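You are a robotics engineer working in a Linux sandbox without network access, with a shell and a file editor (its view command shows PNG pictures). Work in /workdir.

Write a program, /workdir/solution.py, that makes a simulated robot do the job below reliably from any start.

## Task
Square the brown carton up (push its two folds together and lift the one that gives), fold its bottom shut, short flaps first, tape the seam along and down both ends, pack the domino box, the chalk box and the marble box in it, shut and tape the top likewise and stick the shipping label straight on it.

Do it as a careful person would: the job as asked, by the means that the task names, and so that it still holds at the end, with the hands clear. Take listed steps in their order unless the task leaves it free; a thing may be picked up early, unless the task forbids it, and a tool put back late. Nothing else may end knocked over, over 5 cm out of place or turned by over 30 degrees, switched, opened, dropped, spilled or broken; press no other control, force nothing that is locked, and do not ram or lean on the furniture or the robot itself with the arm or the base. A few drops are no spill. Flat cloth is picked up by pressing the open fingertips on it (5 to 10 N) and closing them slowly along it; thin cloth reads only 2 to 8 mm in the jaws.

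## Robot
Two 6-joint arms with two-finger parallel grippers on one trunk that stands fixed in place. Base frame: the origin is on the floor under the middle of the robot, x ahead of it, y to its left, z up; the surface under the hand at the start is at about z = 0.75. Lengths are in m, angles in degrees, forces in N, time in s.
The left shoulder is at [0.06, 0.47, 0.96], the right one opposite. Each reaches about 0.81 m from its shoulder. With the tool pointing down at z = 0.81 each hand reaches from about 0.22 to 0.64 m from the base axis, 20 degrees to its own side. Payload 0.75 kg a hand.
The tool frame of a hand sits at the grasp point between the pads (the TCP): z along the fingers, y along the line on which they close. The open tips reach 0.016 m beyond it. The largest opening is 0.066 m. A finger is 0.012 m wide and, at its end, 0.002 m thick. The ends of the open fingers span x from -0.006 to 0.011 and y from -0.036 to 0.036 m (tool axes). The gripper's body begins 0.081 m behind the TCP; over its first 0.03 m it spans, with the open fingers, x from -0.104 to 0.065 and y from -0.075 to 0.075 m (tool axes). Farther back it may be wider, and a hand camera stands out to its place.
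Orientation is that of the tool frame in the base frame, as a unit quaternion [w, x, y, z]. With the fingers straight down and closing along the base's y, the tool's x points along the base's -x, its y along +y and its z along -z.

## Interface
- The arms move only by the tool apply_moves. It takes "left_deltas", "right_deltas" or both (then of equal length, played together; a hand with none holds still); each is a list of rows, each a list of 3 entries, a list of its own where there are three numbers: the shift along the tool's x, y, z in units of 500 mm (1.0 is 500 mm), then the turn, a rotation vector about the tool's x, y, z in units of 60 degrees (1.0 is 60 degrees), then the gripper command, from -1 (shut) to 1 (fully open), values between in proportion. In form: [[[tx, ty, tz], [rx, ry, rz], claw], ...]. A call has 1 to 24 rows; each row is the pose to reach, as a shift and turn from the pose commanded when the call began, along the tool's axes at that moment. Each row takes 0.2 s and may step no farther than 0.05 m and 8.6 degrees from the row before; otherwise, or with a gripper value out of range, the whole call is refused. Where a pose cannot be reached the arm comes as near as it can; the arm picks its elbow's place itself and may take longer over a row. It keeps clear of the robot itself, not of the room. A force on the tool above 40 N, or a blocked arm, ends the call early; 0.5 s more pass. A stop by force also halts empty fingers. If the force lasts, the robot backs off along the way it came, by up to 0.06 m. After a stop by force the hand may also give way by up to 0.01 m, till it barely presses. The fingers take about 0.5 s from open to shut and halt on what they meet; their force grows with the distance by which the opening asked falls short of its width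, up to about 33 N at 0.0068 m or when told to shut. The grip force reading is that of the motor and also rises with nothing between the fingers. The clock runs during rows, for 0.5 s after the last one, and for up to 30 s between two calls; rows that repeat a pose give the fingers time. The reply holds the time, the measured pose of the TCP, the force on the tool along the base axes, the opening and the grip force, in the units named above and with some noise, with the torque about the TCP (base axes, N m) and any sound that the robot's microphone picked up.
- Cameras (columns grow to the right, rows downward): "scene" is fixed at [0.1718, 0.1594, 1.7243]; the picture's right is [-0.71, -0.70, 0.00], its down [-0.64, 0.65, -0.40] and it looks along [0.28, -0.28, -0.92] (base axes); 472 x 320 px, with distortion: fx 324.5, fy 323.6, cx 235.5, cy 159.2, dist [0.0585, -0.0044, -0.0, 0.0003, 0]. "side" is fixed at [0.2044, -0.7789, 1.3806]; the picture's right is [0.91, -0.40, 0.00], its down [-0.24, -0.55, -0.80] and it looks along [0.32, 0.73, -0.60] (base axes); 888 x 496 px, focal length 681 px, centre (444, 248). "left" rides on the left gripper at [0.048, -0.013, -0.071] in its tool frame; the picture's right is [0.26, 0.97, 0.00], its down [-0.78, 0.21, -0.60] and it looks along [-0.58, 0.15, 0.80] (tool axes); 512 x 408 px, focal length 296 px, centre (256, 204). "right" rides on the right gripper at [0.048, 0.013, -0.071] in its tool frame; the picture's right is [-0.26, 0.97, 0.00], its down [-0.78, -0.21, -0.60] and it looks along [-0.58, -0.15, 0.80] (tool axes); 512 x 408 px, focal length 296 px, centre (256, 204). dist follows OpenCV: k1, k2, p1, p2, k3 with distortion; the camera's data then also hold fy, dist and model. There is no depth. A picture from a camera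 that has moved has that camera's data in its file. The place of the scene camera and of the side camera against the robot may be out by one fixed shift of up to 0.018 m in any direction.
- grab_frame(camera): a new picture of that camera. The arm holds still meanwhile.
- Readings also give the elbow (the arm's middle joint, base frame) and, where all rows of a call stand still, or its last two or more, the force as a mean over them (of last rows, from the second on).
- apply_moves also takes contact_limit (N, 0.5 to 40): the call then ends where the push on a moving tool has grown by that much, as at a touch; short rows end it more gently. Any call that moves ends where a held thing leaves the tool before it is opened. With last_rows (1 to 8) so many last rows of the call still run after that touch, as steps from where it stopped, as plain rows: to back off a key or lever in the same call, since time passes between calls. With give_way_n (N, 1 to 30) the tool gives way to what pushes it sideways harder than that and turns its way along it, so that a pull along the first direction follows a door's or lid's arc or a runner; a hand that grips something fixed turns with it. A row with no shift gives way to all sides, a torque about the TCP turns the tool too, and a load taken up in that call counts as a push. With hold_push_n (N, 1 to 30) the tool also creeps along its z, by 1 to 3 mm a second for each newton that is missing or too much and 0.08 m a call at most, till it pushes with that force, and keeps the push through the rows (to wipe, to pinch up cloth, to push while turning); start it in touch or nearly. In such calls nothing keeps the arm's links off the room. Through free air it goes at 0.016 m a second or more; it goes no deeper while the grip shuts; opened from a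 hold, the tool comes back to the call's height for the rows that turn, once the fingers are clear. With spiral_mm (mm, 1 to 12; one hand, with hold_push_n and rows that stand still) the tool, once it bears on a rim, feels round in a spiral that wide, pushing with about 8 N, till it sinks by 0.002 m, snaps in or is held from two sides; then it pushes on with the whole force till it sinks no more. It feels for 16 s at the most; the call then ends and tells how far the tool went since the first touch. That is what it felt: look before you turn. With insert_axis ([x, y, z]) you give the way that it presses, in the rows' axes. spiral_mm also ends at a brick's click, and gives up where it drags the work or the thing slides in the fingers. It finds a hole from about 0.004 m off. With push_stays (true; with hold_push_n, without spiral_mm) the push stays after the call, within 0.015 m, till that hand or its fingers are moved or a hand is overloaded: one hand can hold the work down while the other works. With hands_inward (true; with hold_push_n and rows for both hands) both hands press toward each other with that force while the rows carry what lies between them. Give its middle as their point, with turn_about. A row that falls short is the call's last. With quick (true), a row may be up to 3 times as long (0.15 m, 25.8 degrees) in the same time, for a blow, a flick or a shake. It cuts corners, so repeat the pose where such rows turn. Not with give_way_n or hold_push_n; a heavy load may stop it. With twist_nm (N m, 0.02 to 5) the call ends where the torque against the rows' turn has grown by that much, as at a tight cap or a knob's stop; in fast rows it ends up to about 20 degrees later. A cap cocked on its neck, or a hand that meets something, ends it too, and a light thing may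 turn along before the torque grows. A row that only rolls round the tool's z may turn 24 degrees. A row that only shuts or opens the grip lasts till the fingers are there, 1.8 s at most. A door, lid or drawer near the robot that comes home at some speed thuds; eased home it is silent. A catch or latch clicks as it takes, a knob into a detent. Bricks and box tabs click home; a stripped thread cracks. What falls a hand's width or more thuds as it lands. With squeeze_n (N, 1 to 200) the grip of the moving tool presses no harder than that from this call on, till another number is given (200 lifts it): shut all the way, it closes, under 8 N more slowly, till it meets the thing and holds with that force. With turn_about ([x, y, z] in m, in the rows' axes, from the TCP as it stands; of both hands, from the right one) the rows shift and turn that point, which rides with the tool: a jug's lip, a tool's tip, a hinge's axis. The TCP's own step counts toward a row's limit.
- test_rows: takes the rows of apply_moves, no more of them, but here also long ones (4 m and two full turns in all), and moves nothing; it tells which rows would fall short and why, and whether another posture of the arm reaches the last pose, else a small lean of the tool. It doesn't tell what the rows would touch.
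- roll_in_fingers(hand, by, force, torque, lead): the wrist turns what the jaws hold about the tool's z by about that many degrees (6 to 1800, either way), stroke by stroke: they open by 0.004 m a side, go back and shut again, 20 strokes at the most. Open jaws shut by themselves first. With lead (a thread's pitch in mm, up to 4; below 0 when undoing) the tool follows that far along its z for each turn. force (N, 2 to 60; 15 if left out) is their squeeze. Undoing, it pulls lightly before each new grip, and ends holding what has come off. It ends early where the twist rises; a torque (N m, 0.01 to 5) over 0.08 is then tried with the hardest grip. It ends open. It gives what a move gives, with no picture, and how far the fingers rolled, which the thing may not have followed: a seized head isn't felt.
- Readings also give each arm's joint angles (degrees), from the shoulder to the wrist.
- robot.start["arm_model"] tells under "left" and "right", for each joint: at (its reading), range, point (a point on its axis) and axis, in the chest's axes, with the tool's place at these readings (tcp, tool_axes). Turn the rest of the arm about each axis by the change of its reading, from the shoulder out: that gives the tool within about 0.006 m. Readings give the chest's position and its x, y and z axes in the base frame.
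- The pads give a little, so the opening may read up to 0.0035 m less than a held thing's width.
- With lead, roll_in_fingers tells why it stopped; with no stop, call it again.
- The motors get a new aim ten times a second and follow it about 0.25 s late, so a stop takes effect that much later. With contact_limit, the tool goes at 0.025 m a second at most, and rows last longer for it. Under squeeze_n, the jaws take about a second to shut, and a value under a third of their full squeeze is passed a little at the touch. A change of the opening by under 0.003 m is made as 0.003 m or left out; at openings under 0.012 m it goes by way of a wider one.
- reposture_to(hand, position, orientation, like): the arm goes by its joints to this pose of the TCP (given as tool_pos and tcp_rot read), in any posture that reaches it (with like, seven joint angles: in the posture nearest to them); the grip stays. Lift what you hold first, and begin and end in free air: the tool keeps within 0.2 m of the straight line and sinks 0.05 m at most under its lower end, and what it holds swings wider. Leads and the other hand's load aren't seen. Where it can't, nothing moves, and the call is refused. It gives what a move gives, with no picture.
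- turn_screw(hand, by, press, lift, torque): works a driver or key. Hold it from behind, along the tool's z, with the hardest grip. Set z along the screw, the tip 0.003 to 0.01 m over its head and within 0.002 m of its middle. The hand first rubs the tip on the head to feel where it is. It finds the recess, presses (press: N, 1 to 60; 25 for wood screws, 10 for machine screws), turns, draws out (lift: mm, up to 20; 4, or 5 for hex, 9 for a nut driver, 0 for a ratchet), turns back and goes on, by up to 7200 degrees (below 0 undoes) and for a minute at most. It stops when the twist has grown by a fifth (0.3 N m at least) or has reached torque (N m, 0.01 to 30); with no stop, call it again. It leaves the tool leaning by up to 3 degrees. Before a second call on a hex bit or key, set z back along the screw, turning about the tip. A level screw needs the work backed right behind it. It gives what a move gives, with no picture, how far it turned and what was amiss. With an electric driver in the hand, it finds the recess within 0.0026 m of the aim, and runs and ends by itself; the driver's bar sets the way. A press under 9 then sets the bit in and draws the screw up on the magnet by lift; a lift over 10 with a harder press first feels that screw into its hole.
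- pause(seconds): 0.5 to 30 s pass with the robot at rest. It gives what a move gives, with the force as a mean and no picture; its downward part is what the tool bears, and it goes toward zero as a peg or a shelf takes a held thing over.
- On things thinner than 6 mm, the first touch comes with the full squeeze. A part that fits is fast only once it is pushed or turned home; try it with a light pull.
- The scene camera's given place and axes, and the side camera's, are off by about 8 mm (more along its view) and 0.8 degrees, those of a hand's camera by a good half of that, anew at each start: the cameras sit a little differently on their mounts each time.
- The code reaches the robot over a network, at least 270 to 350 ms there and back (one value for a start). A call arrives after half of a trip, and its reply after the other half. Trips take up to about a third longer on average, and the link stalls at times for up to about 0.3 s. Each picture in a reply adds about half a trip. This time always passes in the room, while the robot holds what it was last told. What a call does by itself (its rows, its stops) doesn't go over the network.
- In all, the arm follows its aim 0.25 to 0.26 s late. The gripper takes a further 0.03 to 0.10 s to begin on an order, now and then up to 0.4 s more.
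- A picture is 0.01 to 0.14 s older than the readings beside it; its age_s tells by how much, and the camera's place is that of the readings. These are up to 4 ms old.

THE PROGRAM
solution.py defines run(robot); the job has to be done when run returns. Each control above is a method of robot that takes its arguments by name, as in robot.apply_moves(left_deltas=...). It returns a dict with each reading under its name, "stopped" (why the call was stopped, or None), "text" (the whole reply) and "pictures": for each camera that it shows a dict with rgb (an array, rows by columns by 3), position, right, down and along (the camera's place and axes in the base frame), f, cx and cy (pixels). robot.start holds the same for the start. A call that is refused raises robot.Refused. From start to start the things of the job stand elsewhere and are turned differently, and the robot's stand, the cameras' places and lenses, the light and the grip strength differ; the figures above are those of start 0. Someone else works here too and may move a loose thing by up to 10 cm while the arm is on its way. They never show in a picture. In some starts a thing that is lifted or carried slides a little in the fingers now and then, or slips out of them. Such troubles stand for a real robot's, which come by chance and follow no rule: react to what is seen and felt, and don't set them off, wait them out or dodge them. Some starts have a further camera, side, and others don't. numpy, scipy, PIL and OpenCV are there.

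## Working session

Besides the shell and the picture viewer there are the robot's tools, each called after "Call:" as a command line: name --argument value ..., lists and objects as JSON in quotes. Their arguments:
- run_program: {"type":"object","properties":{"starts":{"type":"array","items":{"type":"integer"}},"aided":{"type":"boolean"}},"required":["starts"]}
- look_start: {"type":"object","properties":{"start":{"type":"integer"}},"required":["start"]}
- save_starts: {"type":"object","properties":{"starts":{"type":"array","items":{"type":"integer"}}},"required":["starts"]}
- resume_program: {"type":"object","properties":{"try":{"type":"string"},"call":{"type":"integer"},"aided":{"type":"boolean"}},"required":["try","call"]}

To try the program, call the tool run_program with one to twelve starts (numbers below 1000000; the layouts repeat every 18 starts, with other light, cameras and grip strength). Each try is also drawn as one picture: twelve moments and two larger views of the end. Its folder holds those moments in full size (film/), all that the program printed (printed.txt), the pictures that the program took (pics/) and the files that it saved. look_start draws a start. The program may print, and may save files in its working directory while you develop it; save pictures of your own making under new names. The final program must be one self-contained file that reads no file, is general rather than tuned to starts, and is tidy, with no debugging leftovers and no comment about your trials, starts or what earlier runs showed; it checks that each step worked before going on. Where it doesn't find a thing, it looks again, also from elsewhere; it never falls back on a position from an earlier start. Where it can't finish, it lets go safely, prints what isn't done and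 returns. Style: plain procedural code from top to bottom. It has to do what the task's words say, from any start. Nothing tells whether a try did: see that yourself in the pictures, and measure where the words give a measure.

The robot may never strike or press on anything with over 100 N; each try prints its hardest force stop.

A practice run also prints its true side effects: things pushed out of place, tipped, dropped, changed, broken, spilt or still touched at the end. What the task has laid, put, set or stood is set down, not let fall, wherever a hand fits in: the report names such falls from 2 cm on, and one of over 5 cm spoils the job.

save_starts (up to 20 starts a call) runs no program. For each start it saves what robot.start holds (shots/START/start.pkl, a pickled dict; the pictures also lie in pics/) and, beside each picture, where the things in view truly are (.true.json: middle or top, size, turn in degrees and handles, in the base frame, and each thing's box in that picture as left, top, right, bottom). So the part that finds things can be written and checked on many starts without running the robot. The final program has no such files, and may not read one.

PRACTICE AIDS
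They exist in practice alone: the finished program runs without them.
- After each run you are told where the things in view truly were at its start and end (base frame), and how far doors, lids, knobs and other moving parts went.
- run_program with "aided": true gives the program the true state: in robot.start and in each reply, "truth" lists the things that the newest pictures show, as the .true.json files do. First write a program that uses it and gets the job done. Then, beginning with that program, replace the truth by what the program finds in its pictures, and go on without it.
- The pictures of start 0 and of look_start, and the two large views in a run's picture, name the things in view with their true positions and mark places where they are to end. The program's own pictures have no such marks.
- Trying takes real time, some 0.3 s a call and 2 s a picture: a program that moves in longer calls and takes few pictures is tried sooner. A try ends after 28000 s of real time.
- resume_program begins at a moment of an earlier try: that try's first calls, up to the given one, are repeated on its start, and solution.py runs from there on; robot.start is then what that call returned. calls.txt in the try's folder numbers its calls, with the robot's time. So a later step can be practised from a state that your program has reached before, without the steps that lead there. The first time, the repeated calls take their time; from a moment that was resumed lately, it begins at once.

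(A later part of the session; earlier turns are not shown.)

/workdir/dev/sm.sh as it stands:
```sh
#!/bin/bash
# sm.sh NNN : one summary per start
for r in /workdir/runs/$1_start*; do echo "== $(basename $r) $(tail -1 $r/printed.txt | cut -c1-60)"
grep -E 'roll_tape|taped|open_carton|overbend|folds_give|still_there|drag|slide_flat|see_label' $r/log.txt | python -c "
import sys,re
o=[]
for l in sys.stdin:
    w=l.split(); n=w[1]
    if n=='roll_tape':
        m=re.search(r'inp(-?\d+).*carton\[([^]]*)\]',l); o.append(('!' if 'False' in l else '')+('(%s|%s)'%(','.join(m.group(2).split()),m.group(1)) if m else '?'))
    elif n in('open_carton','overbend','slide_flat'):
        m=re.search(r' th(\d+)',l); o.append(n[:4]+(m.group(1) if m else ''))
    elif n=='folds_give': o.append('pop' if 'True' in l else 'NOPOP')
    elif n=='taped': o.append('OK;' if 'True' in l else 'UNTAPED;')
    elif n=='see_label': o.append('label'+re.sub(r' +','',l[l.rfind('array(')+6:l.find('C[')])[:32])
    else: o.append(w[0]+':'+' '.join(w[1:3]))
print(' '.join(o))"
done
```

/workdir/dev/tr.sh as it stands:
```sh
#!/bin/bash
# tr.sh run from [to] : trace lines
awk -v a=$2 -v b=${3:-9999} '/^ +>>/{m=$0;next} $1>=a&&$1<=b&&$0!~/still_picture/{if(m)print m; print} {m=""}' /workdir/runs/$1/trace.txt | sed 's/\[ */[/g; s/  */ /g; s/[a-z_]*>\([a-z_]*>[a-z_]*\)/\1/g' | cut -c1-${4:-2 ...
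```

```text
truly, at the start (base frame, m): domino box middle [0.322, 0.154, 0.773], turned -97.0 degrees; brown carton inside top [0.402, -0.085, 0.828], turned -120.0 degrees; chalk box middle [0.41, 0.123, 0.77], turned -90.0 degrees; marble box middle [0.423, 0.232, 0.778], turned -86.0 degrees; shipping label middle [0.537, 0.139, 0.831], turned -94.0 degrees; brown carton back bottom flap middle [0.289, -0.193, 0.761], turned to 0.0 degrees (shut 90.0, open 0.0); brown carton front bottom flap middle [0.363, -0.063, 0.752], turned to 0.0 degrees (shut 90.0, open 0.0); brown carton left bottom flap middle [0.384, -0.035, 0.758], turned to 0.0 degrees (shut 90.0, open 0.0); brown carton right bottom flap middle [0.275, -0.226, 0.754], turned to -0.0 degrees (shut 90.0, open 0.0); brown carton back wall middle [0.366, -0.237, 0.761], turned to 178.0 degrees (shut 90.0, open 0.0); black packing board middle [0.439, 0.181, 0.753], turned -94.0 degrees; brown carton left wall middle [0.458, -0.077, 0.758], turned to 2.0 degrees (shut 90.0, open 0.0); brown carton right wall middle [0.348, -0.268, 0.754], turned to 2.0 degrees (shut 90.0, open 0.0); brown carton back top flap middle [0.443, -0.282, 0.761], turned to 0.0 degrees (shut 90.0, open 0.0); label feeder middle [0.563, 0.137, 0.793], turned -94.0 degrees; brown carton front top flap middle [0.517, -0.151, 0.752], turned to 0.0 degrees (shut 90.0, open 0.0)
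truly, at the end (base frame, m): brown carton middle [0.36, -0.232, 0.802], turned 153.0 degrees; domino box middle [0.364, -0.146, 0.774], turned -27.0 degrees; brown carton inside top [0.394, -0.163, 0.758], turned 153.0 degrees; chalk box middle [0.362, -0.147, 0.805], turned -27.0 degrees; marble box middle [0.455, -0.199, 0.78], turned -28.0 degrees; shipping label middle [0.401, -0.136, 0.855], turned -114.0 degrees; brown carton front top flap middle [0.377, -0.198, 0.853], turned to 90.2 degrees (shut 90.0, open 0.0); brown carton right top flap middle [0.326, -0.128, 0.849], turned to 89.9 degrees (shut 90.0, open 0.0); brown carton left top flap middle [0.457, -0.196, 0.849], turned to 89.9 degrees (shut 90.0, open 0.0); brown carton back top flap middle [0.406, -0.126, 0.853], turned to 90.3 degrees (shut 90.0, open 0.0); brown carton front bottom flap middle [0.377, -0.198, 0.752], turned to 90.0 degrees (shut 90.0, open 0.0); red tape gun middle [0.421, -0.523, 0.785], turned 13.0 degrees; brown carton right wall middle [0.291, -0.112, 0.802], turned to 87.5 degrees (shut 90.0, open 0.0); brown carton left wall middle [0.491, -0.212, 0.802], turned to 87.5 degrees (shut 90.0, open 0.0); green side board middle [0.414, -0.54, 0.753], turned -90.0 degrees; brown carton right bottom flap middle [0.326, -0.128, 0.755], turned to 89.7 degrees (shut 90.0, open 0.0)
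truly, parts that move: brown carton back bottom flap turns from 90 (shut) to 0 (open) degrees: 0 at the start, -1.5 to 90.3 on the way, 90 at the end; brown carton front bottom flap turns from 90 (shut) to 0 (open) degrees: 0 at the start, -1.5 to 90.3 on the way, 90 at the end; brown carton left bottom flap turns from 90 (shut) to 0 (open) degrees: 0 at the start, 0 to 99.1 on the way, 89.7 at the end; brown carton right bottom flap turns from 90 (shut) to 0 (open) degrees: -0 at the start, -0 to 109.5 on the way, 89.7 at the end; brown carton back wall turns from 90 (shut) to 0 (open) degrees: 178 at the start, 45 to 178 on the way, 92.5 at the end; brown carton left wall turns from 90 (shut) to 0 (open) degrees: 2 at the start, 2 to 135 on the way, 87.5 at the end; brown carton right wall turns from 90 (shut) to 0 (open) degrees: 2 at the start, 2 to 135 on the way, 87.5 at the end; brown carton back top flap turns from 90 (shut) to 0 (open) degrees: 0 at the start, -54.9 to 90.3 on the way, 90.3 at the end
The carton is packed, taped and labelled.

start 55: the program ran to its end; ended at 1562 s after 705 calls; force stops 0; side effects: none; picture: runs/101_start55/film.png
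truly, at the start (base frame, m): domino box middle [0.273, 0.247, 0.773], turned -98.0 degrees; brown carton inside top [0.317, -0.008, 0.828], turned -90.0 degrees; chalk box middle [0.361, 0.214, 0.77], turned -91.0 degrees; marble box middle [0.375, 0.323, 0.778], turned -87.0 degrees; shipping label middle [0.487, 0.228, 0.831], turned -95.0 degrees; brown carton left wall middle [0.362, 0.027, 0.758], turned to 2.0 degrees (shut 90.0, open 0.0); brown carton left bottom flap middle [0.277, 0.027, 0.758], turned to 0.0 degrees (shut 90.0, open 0.0); brown carton front bottom flap middle [0.273, -0.009, 0.752], turned to 0.0 degrees (shut 90.0, open 0.0); brown carton left top flap middle [0.447, 0.028, 0.758], turned to 0.0 degrees (shut 90.0, open 0.0); brown carton front top flap middle [0.451, -0.008, 0.752], turned to 0.0 degrees (shut 90.0, open 0.0); brown carton back wall middle [0.363, -0.158, 0.761], turned to 178.0 degrees (shut 90.0, open 0.0); brown carton back bottom flap middle [0.274, -0.158, 0.761], turned to 0.0 degrees (shut 90.0, open 0.0); brown carton back top flap middle [0.452, -0.157, 0.761], turned to 0.0 degrees (shut 90.0, open 0.0); label feeder middle [0.513, 0.226, 0.793], turned -95.0 degrees; black packing board middle [0.391, 0.272, 0.753], turned -95.0 degrees; carton leaflet middle [0.685, -0.155, 0.883], turned -90.0 degrees
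truly, at the end (base frame, m): brown carton middle [0.419, -0.087, 0.802], turned -21.0 degrees; domino box middle [0.361, -0.147, 0.774], turned 159.0 degrees; brown carton inside top [0.391, -0.159, 0.758], turned -21.0 degrees; chalk box middle [0.358, -0.146, 0.805], turned -20.0 degrees; marble box middle [0.459, -0.187, 0.78], turned -111.0 degrees; shipping label middle [0.397, -0.131, 0.855], turned -112.0 degrees; brown carton back top flap middle [0.377, -0.195, 0.853], turned to 90.2 degrees (shut 90.0, open 0.0); brown carton back wall middle [0.363, -0.231, 0.802], turned to 89.7 degrees (shut 90.0, open 0.0); red tape gun middle [0.388, -0.387, 0.785], turned 11.0 degrees; green side board middle [0.359, -0.403, 0.753], turned -90.0 degrees; brown carton left top flap middle [0.322, -0.133, 0.849], turned to 89.9 degrees (shut 90.0, open 0.0); black packing board middle [0.391, 0.272, 0.753], turned -95.0 degrees; brown carton right top flap middle [0.46, -0.185, 0.849], turned to 89.9 degrees (shut 90.0, open 0.0); brown carton front top flap middle [0.405, -0.123, 0.853], turned to 90.2 degrees (shut 90.0, open 0.0); brown carton left wall middle [0.286, -0.119, 0.802], turned to 90.3 degrees (shut 90.0, open 0.0); brown carton back bottom flap middle [0.377, -0.195, 0.752], turned to 90.0 degrees (shut 90.0, open 0.0)
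truly, parts that move: brown carton left wall turns from 90 (shut) to 0 (open) degrees: 2 at the start, 2 to 135 on the way, 90.3 at the end; brown carton left bottom flap turns from 90 (shut) to 0 (open) degrees: 0 at the start, 0 to 102.8 on the way, 89.7 at the end; brown carton front bottom flap turns from 90 (shut) to 0 (open) degrees: 0 at the start, 0 to 90.3 on the way, 90 at the end; brown carton left top flap turns from 90 (shut) to 0 (open) degrees: 0 at the start, 0 to 105.7 on the way, 89.9 at the end; brown carton front top flap turns from 90 (shut) to 0 (open) degrees: 0 at the start, -60.1 to 90.3 on the way, 90.2 at the end; brown carton back wall turns from 90 (shut) to 0 (open) degrees: 178 at the start, 45 to 178 on the way, 89.7 at the end; brown carton back bottom flap turns from 90 (shut) to 0 (open) degrees: 0 at the start, -1.7 to 90.3 on the way, 90 at the end; brown carton back top flap turns from 90 (shut) to 0 (open) degrees: 0 at the start, -63.7 to 90.3 on the way, 90.2 at the end
The carton is packed, taped and labelled.

start 46: the program ran to its end; ended at 1007 s after 445 calls; force stops 0; side effects: none; picture: runs/101_start46/film.png
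truly, at the start (base frame, m): brown carton middle [0.449, -0.08, 0.752], turned -108.0 degrees; domino box middle [0.368, 0.176, 0.773], turned -87.0 degrees; brown carton inside top [0.406, -0.067, 0.828], turned -108.0 degrees; chalk box middle [0.46, 0.16, 0.77], turned -80.0 degrees; marble box middle [0.454, 0.27, 0.778], turned -76.0 degrees; shipping label middle [0.582, 0.197, 0.831], turned -84.0 degrees; brown carton front bottom flap middle [0.364, -0.053, 0.752], turned to 0.0 degrees (shut 90.0, open 0.0); brown carton back bottom flap middle [0.319, -0.196, 0.761], turned to 0.0 degrees (shut 90.0, open 0.0); brown carton left bottom flap middle [0.378, -0.021, 0.758], turned to 0.0 degrees (shut 90.0, open 0.0); brown carton back wall middle [0.403, -0.223, 0.761], turned to 178.0 degrees (shut 90.0, open 0.0); brown carton right bottom flap middle [0.312, -0.231, 0.754], turned to -0.0 degrees (shut 90.0, open 0.0); brown carton left wall middle [0.459, -0.047, 0.758], turned to 2.0 degrees (shut 90.0, open 0.0); brown carton right wall middle [0.393, -0.257, 0.754], turned to 2.0 degrees (shut 90.0, open 0.0); brown carton front top flap middle [0.533, -0.107, 0.752], turned to 0.0 degrees (shut 90.0, open 0.0); brown carton back top flap middle [0.488, -0.25, 0.761], turned to 0.0 degrees (shut 90.0, open 0.0); brown carton left top flap middle [0.54, -0.072, 0.758], turned to 0.0 degrees (shut 90.0, open 0.0)
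truly, at the end (base frame, m): brown carton middle [0.427, -0.089, 0.802], turned -22.0 degrees; domino box middle [0.368, -0.146, 0.774], turned -22.0 degrees; brown carton inside top [0.398, -0.16, 0.758], turned -22.0 degrees; chalk box middle [0.365, -0.147, 0.805], turned -23.0 degrees; marble box middle [0.466, -0.188, 0.78], turned 158.0 degrees; shipping label middle [0.582, 0.197, 0.831], turned -84.0 degrees; brown carton back top flap middle [0.357, -0.248, 0.886], turned to -31.7 degrees (shut 90.0, open 0.0); brown carton back wall middle [0.365, -0.229, 0.802], turned to 88.2 degrees (shut 90.0, open 0.0); brown carton left top flap middle [0.322, -0.13, 0.868], turned to 59.7 degrees (shut 90.0, open 0.0); brown carton right top flap middle [0.468, -0.187, 0.866], turned to 64.4 degrees (shut 90.0, open 0.0); brown carton back bottom flap middle [0.379, -0.194, 0.752], turned to 90.0 degrees (shut 90.0, open 0.0); brown carton left wall middle [0.292, -0.117, 0.802], turned to 91.8 degrees (shut 90.0, open 0.0); red tape gun middle [0.473, -0.494, 0.785], turned 13.0 degrees; brown carton front top flap middle [0.427, -0.09, 0.891], turned to 2.1 degrees (shut 90.0, open 0.0); brown carton right wall middle [0.499, -0.202, 0.802], turned to 91.8 degrees (shut 90.0, open 0.0); green side board middle [0.476, -0.507, 0.753], turned -87.0 degrees
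truly, parts that move: brown carton front bottom flap turns from 90 (shut) to 0 (open) degrees: 0 at the start, 0 to 90.3 on the way, 90 at the end; brown carton back bottom flap turns from 90 (shut) to 0 (open) degrees: 0 at the start, -1.8 to 90.3 on the way, 90 at the end; brown carton left bottom flap turns from 90 (shut) to 0 (open) degrees: 0 at the start, 0 to 106.4 on the way, 89.7 at the end; brown carton back wall turns from 90 (shut) to 0 (open) degrees: 178 at the start, 45 to 178 on the way, 88.2 at the end; brown carton right bottom flap turns from 90 (shut) to 0 (open) degrees: -0 at the start, -0 to 112.1 on the way, 89.7 at the end; brown carton left wall turns from 90 (shut) to 0 (open) degrees: 2 at the start, 2 to 135 on the way, 91.8 at the end; brown carton right wall turns from 90 (shut) to 0 (open) degrees: 2 at the start, 2 to 135 on the way, 91.8 at the end; brown carton front top flap turns from 90 (shut) to 0 (open) degrees: 0 at the start, -61.1 to 28.6 on the way, 2.1 at the end
FAILED Failed('the left hand does not bear on the carton as it should') [('close_top', 2299), ('close_end', 1982), ('fold_long_flaps', 1704), ('fold_long_flap', 1692), ('check_bearing', 1643), ('check', 20)] 439
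Not done: shutting and taping the top; sticking the label on. Reason: the left hand does not bear on the carton as it should.

start 47: the program ran to its end; ended at 1488 s after 650 calls; force stops 0; side effects: none; picture: runs/101_start47/film.png
truly, at the start (base frame, m): brown carton middle [0.412, -0.141, 0.752], turned -81.0 degrees; domino box middle [0.375, 0.087, 0.773], turned -93.0 degrees; brown carton inside top [0.368, -0.148, 0.828], turned -81.0 degrees; chalk box middle [0.465, 0.061, 0.77], turned -86.0 degrees; marble box middle [0.471, 0.171, 0.778], turned -82.0 degrees; shipping label middle [0.59, 0.086, 0.831], turned -90.0 degrees; brown carton back wall middle [0.435, -0.289, 0.761], turned to 178.0 degrees (shut 90.0, open 0.0); brown carton back bottom flap middle [0.347, -0.303, 0.761], turned to 0.0 degrees (shut 90.0, open 0.0); brown carton back top flap middle [0.522, -0.276, 0.761], turned to 0.0 degrees (shut 90.0, open 0.0); brown carton left wall middle [0.406, -0.107, 0.758], turned to 2.0 degrees (shut 90.0, open 0.0); brown carton front bottom flap middle [0.324, -0.155, 0.752], turned to 0.0 degrees (shut 90.0, open 0.0); brown carton front top flap middle [0.499, -0.128, 0.752], turned to 0.0 degrees (shut 90.0, open 0.0); brown carton left bottom flap middle [0.322, -0.12, 0.758], turned to 0.0 degrees (shut 90.0, open 0.0); brown carton left top flap middle [0.49, -0.094, 0.758], turned to 0.0 degrees (shut 90.0, open 0.0); black packing board middle [0.49, 0.121, 0.753], turned -90.0 degrees; carton leaflet middle [0.754, -0.247, 0.883], turned -84.0 degrees
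truly, at the end (base frame, m): brown carton middle [0.354, -0.238, 0.802], turned 152.0 degrees; domino box middle [0.36, -0.153, 0.774], turned -28.0 degrees; brown carton inside top [0.39, -0.17, 0.758], turned 152.0 degrees; chalk box middle [0.36, -0.154, 0.805], turned -28.0 degrees; marble box middle [0.452, -0.203, 0.78], turned -118.0 degrees; shipping label middle [0.402, -0.142, 0.855], turned -117.0 degrees; brown carton front top flap middle [0.372, -0.204, 0.853], turned to 90.2 degrees (shut 90.0, open 0.0); brown carton right top flap middle [0.324, -0.135, 0.849], turned to 90.0 degrees (shut 90.0, open 0.0); brown carton left top flap middle [0.455, -0.204, 0.849], turned to 89.9 degrees (shut 90.0, open 0.0); brown carton back top flap middle [0.407, -0.135, 0.853], turned to 90.3 degrees (shut 90.0, open 0.0); brown carton front bottom flap middle [0.372, -0.204, 0.752], turned to 90.0 degrees (shut 90.0, open 0.0); brown carton right wall middle [0.29, -0.117, 0.802], turned to 89.4 degrees (shut 90.0, open 0.0); brown carton left wall middle [0.489, -0.221, 0.802], turned to 89.4 degrees (shut 90.0, open 0.0); brown carton left bottom flap middle [0.455, -0.204, 0.755], turned to 89.7 degrees (shut 90.0, open 0.0); brown carton back wall middle [0.425, -0.101, 0.802], turned to 90.6 degrees (shut 90.0, open 0.0); brown carton back bottom flap middle [0.407, -0.135, 0.752], turned to 90.0 degrees (shut 90.0, open 0.0)
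truly, parts that move: brown carton back wall turns from 90 (shut) to 0 (open) degrees: 178 at the start, 45 to 178 on the way, 90.6 at the end; brown carton back bottom flap turns from 90 (shut) to 0 (open) degrees: 0 at the start, -1.5 to 90.3 on the way, 90 at the end; brown carton back top flap turns from 90 (shut) to 0 (open) degrees: 0 at the start, -57.3 to 90.3 on the way, 90.3 at the end; brown carton left wall turns from 90 (shut) to 0 (open) degrees: 2 at the start, 2 to 135 on the way, 89.4 at the end; brown carton front bottom flap turns from 90 (shut) to 0 (open) degrees: 0 at the start, -1.5 to 90.3 on the way, 90 at the end; brown carton front top flap turns from 90 (shut) to 0 (open) degrees: 0 at the start, -65.6 to 90.3 on the way, 90.2 at the end; brown carton left bottom flap turns from 90 (shut) to 0 (open) degrees: 0 at the start, 0 to 111.4 on the way, 89.7 at the end; brown carton left top flap turns from 90 (shut) to 0 (open) degrees: 0 at the start, 0 to 102.6 on the way, 89.9 at the end
The carton is packed, taped and labelled.
```

```bash
cd /workdir; bash dev/sm.sh 101 | cut -c1-420; bash dev/tr.sh 101_start49 38 81 200
```

```text
== 101_start44 The carton is packed, taped and labelled.
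pop open84 over93 (-126,-1,32|-6) (-34,3,65|-1) (90,-2,65|-2) (126,-3,-5|9) OK; (-126,-4,30|-7) !(-28,-65,67|-2) (-126,-1,33|-7) (-35,-11,65|-1) (92,-15,64|-1) !(126,-41,4|13) UNTAPED; 591:still_there gun (-126,-9,32|-7) (-31,-9,65|-1) (96,-10,64|-1) (128,-14,-1|7) OK; label[-6.,32.,131.]),-115.0,28,[0.91, label[1.,31.,53.]),-114.0,0,[0.855,0.
== 101_start45 The carton is packed, taped and labelled.
slid2 pop open83 over93 (-127,-4,30|-6) (-33,-3,65|-0) (89,-9,64|-2) (127,-1,-6|9) OK; (-126,0,28|-8) (-29,1,65|-0) (96,1,64|-1) (127,7,-9|9) OK; label[-6.,32.,127.]),-113.0,28,[0.906 label[2.,35.,53.]),-110.0,0,[0.854,0.
== 101_start46 Not done: shutting and taping the top; sticking the label on
slid2 pop open77 over93 (-126,4,25|-6) (-34,4,65|0) (91,0,64|-2) (127,1,-3|8) OK;
== 101_start47 The carton is packed, taped and labelled.
slid2 pop open74 over93 (-126,-5,31|-7) (-34,-9,65|-0) (87,-12,65|-2) (127,-4,-4|10) OK; !(-127,-27,20|-20) !(-128,-62,23|-21) 528:still_there gun (-124,0,30|-8) (-28,-1,65|-0) (92,-4,64|-2) (126,1,-6|9) OK; label[-1.,30.,129.]),-118.0,29,[0.908 label[2.,30.,53.]),-117.0,0,[0.855,0.
== 101_start49 Not done: squaring the carton up; shutting and taping the bo
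slid2
== 101_start53 Not done: packing the boxes; shutting and taping the top; st
slid2 pop open72 over92 (-126,0,27|-14) (-31,1,65|-0) (84,-1,64|-5) (126,2,-9|16) OK; 318:drag_clear (array([ 336:drag_clear (array([ 354:drag_clear (array([ 371:drag_clear (array([ 389:drag_clear (array([ 407:drag_clear (array([ 425:drag_clear (array([ 442:drag_clear (array([ 459:drag_clear (array([
== 101_start54 The carton is packed, taped and labelled.
slid2 pop open82 over93 (-126,1,32|-12) (-31,1,65|-1) (95,-1,64|-2) (126,-5,-5|13) OK; 417:still_there marble (-125,5,27|-13) (-32,5,65|-1) (90,2,64|-3) (126,-5,-11|13) OK; label[-6.,33.,133.]),-116.0,28,[0.911 label[3.,28.,53.]),-114.0,0,[0.855,0.
== 101_start55 The carton is packed, taped and labelled.
pop open84 over93 (-126,2,32|-21) (-33,-7,65|-2) (86,-14,65|-7) (126,6,-10|18) UNTAPED; 257:still_there gun (-126,-4,34|-21) (-32,-10,65|-1) (89,-12,64|-5) (126,1,-7|18) OK; 492:still_there marble (-126,1,29|-21) (-32,1,65|-1) (88,-4,65|-7) (126,-5,-16|17) OK; label[-2.,32.,131.]),-111.0,28,[0.91, label[4.,28.,53.]),-112.0,0,[0.855,0.
== 101_start56 The carton is packed, taped and labelled.
slid2 pop open76 over93 (-127,-5,33|-6) (-36,-6,65|-0) (88,-7,65|-2) (127,-8,1|7) OK; (-126,2,33|-6) (-29,5,65|-1) (97,4,65|-1) (126,8,-3|7) OK; label[-4.,33.,135.]),-112.0,29,[0.913 label[3.,31.,53.]),-110.0,0,[0.855,0.
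== 101_start57 The carton is packed, taped and labelled.
pop open78 over93 (-128,2,31|-20) (-30,-2,65|-0) (92,-3,65|-4) (125,-1,-8|18) OK; (-126,4,28|-21) (-28,-10,65|-0) (100,-17,64|-4) (126,-19,-7|17) UNTAPED; (-125,11,31|-15) (-26,-2,65|-0) (99,-2,63|-2) (126,2,-7|18) OK; label[-8.,31.,132.]),-112.0,28,[0.91, label[5.,31.,53.]),-109.0,0,[0.855,0.
== 101_start59 Not done: sticking the label on. Reason: the label was not f
slid2 pop open79 over93 205:still_there gun (-125,-5,31|-10) (-33,0,65|-0) (90,-1,64|-1) (126,6,-8|14) OK; 415:still_there marble (-126,0,26|-13) (-27,2,65|0) (99,3,64|-1) (125,6,-5|12) OK;
== 101_start60 The carton is packed, taped and labelled.
pop open76 over93 118:still_there carton !(-127,-21,28|-25) (-126,-12,32|-17) (-39,-4,65|-2) (82,-12,64|-8) (125,1,-16|20) OK; 406:still_there marble 438:still_there marble 514:still_there gun (-126,-13,28|-13) !(-21,-67,67|-1) (-127,-5,27|-15) !(-29,-35,66|-1) !(-124,-22,27|-24) !(-127,-38,31|-25) 682:still_there gun (-126,-4,24|-15) (-31,-12,65|-1) (91,-13,64|-3) (125,0,-10|17) OK; label[-12.,29.,128.]),-118.0,28,[
39 t=73 g>square_upg>open_cartong>slide_flatcome_to_folds>travel L [365 -26 839] e[0 2 -2] F[-6 9 1] g0.0 | C[420 -219 756] y-75.5 up[0 0 90] th2 
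40 t=76 g>square_upg>open_cartong>slide_flatcome_to_folds>travel R [473 -412 841] e[-1 1 0] F[-7 -1 2] g30.0 | C[420 -218 756] y-75.5 up[0 0 90] th2 
45 t=82 g>square_upg>open_cartong>slide_flat>come_to_folds L [359 -31 780] e[0 1 -2] F[0 1 2] g0.0 R [470 -416 786] e[2 0 2] F[2 1 2] g30.0 | C[420 -218 756] y-75.5 up[0 0 90] th2 
46 t=84 g>square_upg>open_cartong>slide_flat>come_to_folds L [358 -31 771] e[-1 0 1] F[-4 7 12] g0.0 R [469 -416 772] e[1 0 1] F[0 0 3] g30.0 | C[420 -218 756] y-75.5 up[0 0 90] th2 
47 t=86 g>square_upg>open_cartong>slide_flat L [358 -31 771] e[-1 0 1] F[-8 14 14] g0.0 R [463 -401 775] e[0 -4 0] F[8 -2 -4] g30.0 | C[418 -214 758] y-75.2 up[0 0 90] th2 
48 t=88 g>square_upg>open_cartong>slide_flat L [358 -31 772] e[-1 0 1] F[-3 7 17] g0.0 R [462 -401 778] e[-1 -4 -1] F[6 -11 -4] g30.0 | C[418 -214 759] y-75.4 up[-1 0 89] th2 
 > ['stopped in row 11 (left hand): the force on the tool passed its limit at 40 N (the readings are from after the stop); the commanded pose is now the measured one'] [[61, 56, 56, -10, 59, -18], [13
49 t=91 g>square_upg>open_cartong>slide_flat>sweep L [372 -36 772] e[-20 5 2] F[5 -7 3] g0.0 R [428 -416 780] e[33 5 1] F[-5 -1 1] g30.0 | C[407 -226 756] y-82.5 up[0 0 90] th2 
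50 t=92 g>square_upg>open_cartong>slide_flatsweep>sync>reposture | C[407 -226 756] y-82.5 up[0 0 90] th2 
51 t=93 g>square_upg>open_cartong>slide_flatsweep>sync>reposture | C[407 -226 756] y-82.5 up[0 0 90] th2 
52 t=95 g>square_upg>open_cartong>slide_flat>leave_folds L [372 -34 777] e[0 -1 4] F[6 -11 -3] g0.0 R [429 -420 781] e[0 -1 -1] F[0 1 -5] g30.0 | C[407 -226 756] y-82.5 up[0 0 90] th2 
53 t=96 g>square_upg>open_cartong>slide_flat>leave_folds L [373 -22 781] e[1 1 3] F[7 -10 -3] g0.0 R [429 -430 787] e[0 -1 1] F[4 1 -4] g30.0 | C[407 -226 756] y-82.5 up[0 0 90] th2 
54 t=98 g>square_upg>open_cartong>slide_flat>leave_folds L [372 -16 841] e[0 -1 3] F[5 -10 -1] g0.0 R [428 -437 847] e[-1 0 0] F[-2 0 -4] g30.0 | C[407 -226 756] y-82.5 up[0 0 90] th2 
55 t=100 g>square_upg>open_cartoncome_to_folds>travel L [396 -32 839] e[1 0 0] F[-8 10 0] g0.0 | C[407 -226 756] y-82.5 up[0 0 90] th2 
56 t=101 g>square_upg>open_cartoncome_to_folds>travel R [398 -435 843] e[3 -1 1] F[6 2 -2] g30.0 | C[407 -226 756] y-82.5 up[0 0 90] th2 
61 t=111 g>square_upg>open_cartoncome_to_folds>gstill_there>see_cartonlook>travel L [396 -55 1027] e[0 1 1] F[7 -7 0] g66.0 | C[407 -226 756] y-82.5 up[0 0 90] th2 
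64 t=117 g>square_upg>open_cartoncome_to_folds>gstill_there>see_cartonlook>travel R [314 -387 1017] e[1 -1 -1] F[5 -1 1] g66.0 | C[407 -226 756] y-82.5 up[0 0 90] th2 
 > ["right hand out of reach, approached as far as the arm can: row 21 (row 21: the arm would meet the robot's body; short by 0.004 m and 7.0 degrees)"] [[46, 28, 75, 60, 44, 88], [30, -19, 145, -2, 7
67 t=124 g>square_upg>open_cartoncome_to_folds>gstill_there>see_cartonlook>travel R [186 -406 895] e[-3 -164 -42] F[4 2 0] g66.0 | C[407 -226 756] y-82.5 up[0 0 90] th2 
68 t=125 g>square_upg>open_cartoncome_to_folds>gstill_there>see_cartonlook>travelsync>reposture | C[407 -226 756] y-82.5 up[0 0 90] th2 
 > ["right hand out of reach, approached as far as the arm can: row 1 (row 1: the arm would meet the robot's body; short by 0.004 m and 7.0 degrees)"] [[46, 29, 75, 60, 44, 88], [30, -19, 145, -3, 71,
69 t=127 g>square_upg>open_cartoncome_to_folds>gstill_there>see_cartonlook>travel R [186 -406 895] e[-3 -165 -42] F[5 2 -1] g66.0 | C[407 -226 756] y-82.5 up[0 0 90] th2 
70 t=128 g>square_upg>open_cartoncome_to_folds>gstill_there>see_cartonlook>travelsync>reposture | C[407 -226 756] y-82.5 up[0 0 90] th2 
 > ["right hand out of reach, approached as far as the arm can: row 1 (row 1: the arm would meet the robot's body; short by 0.004 m and 8.0 degrees)"] [[46, 29, 75, 60, 44, 88], [30, -19, 145, -2, 71,
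71 t=130 g>square_upg>open_cartoncome_to_folds>gstill_there>see_cartonlook>travel R [185 -406 895] e[-4 -164 -42] F[4 2 -2] g66.0 | C[407 -226 756] y-82.5 up[0 0 90] th2 
72 t=131 g>square_upg>open_cartoncome_to_folds>gstill_there>see_cartonlook>travelsync>reposture | C[407 -226 756] y-82.5 up[0 0 90] th2 
73 t=135 park>travel L [278 368 1006] e[0 -1 0] F[4 -2 1] g66.0 | C[407 -226 756] y-82.5 up[0 0 90] th2 
74 t=138 let_go>lift_off R [185 -406 956] e[0 0 1] F[0 0 -4] g66.0 | C[407 -226 756] y-82.5 up[0 0 90] th2 
75 t=140 park>travel R [277 -368 1009] e[-1 0 3] F[-5 -1 -3] g66.0 | C[407 -226 756] y-82.5 up[0 0 90] th2 
```

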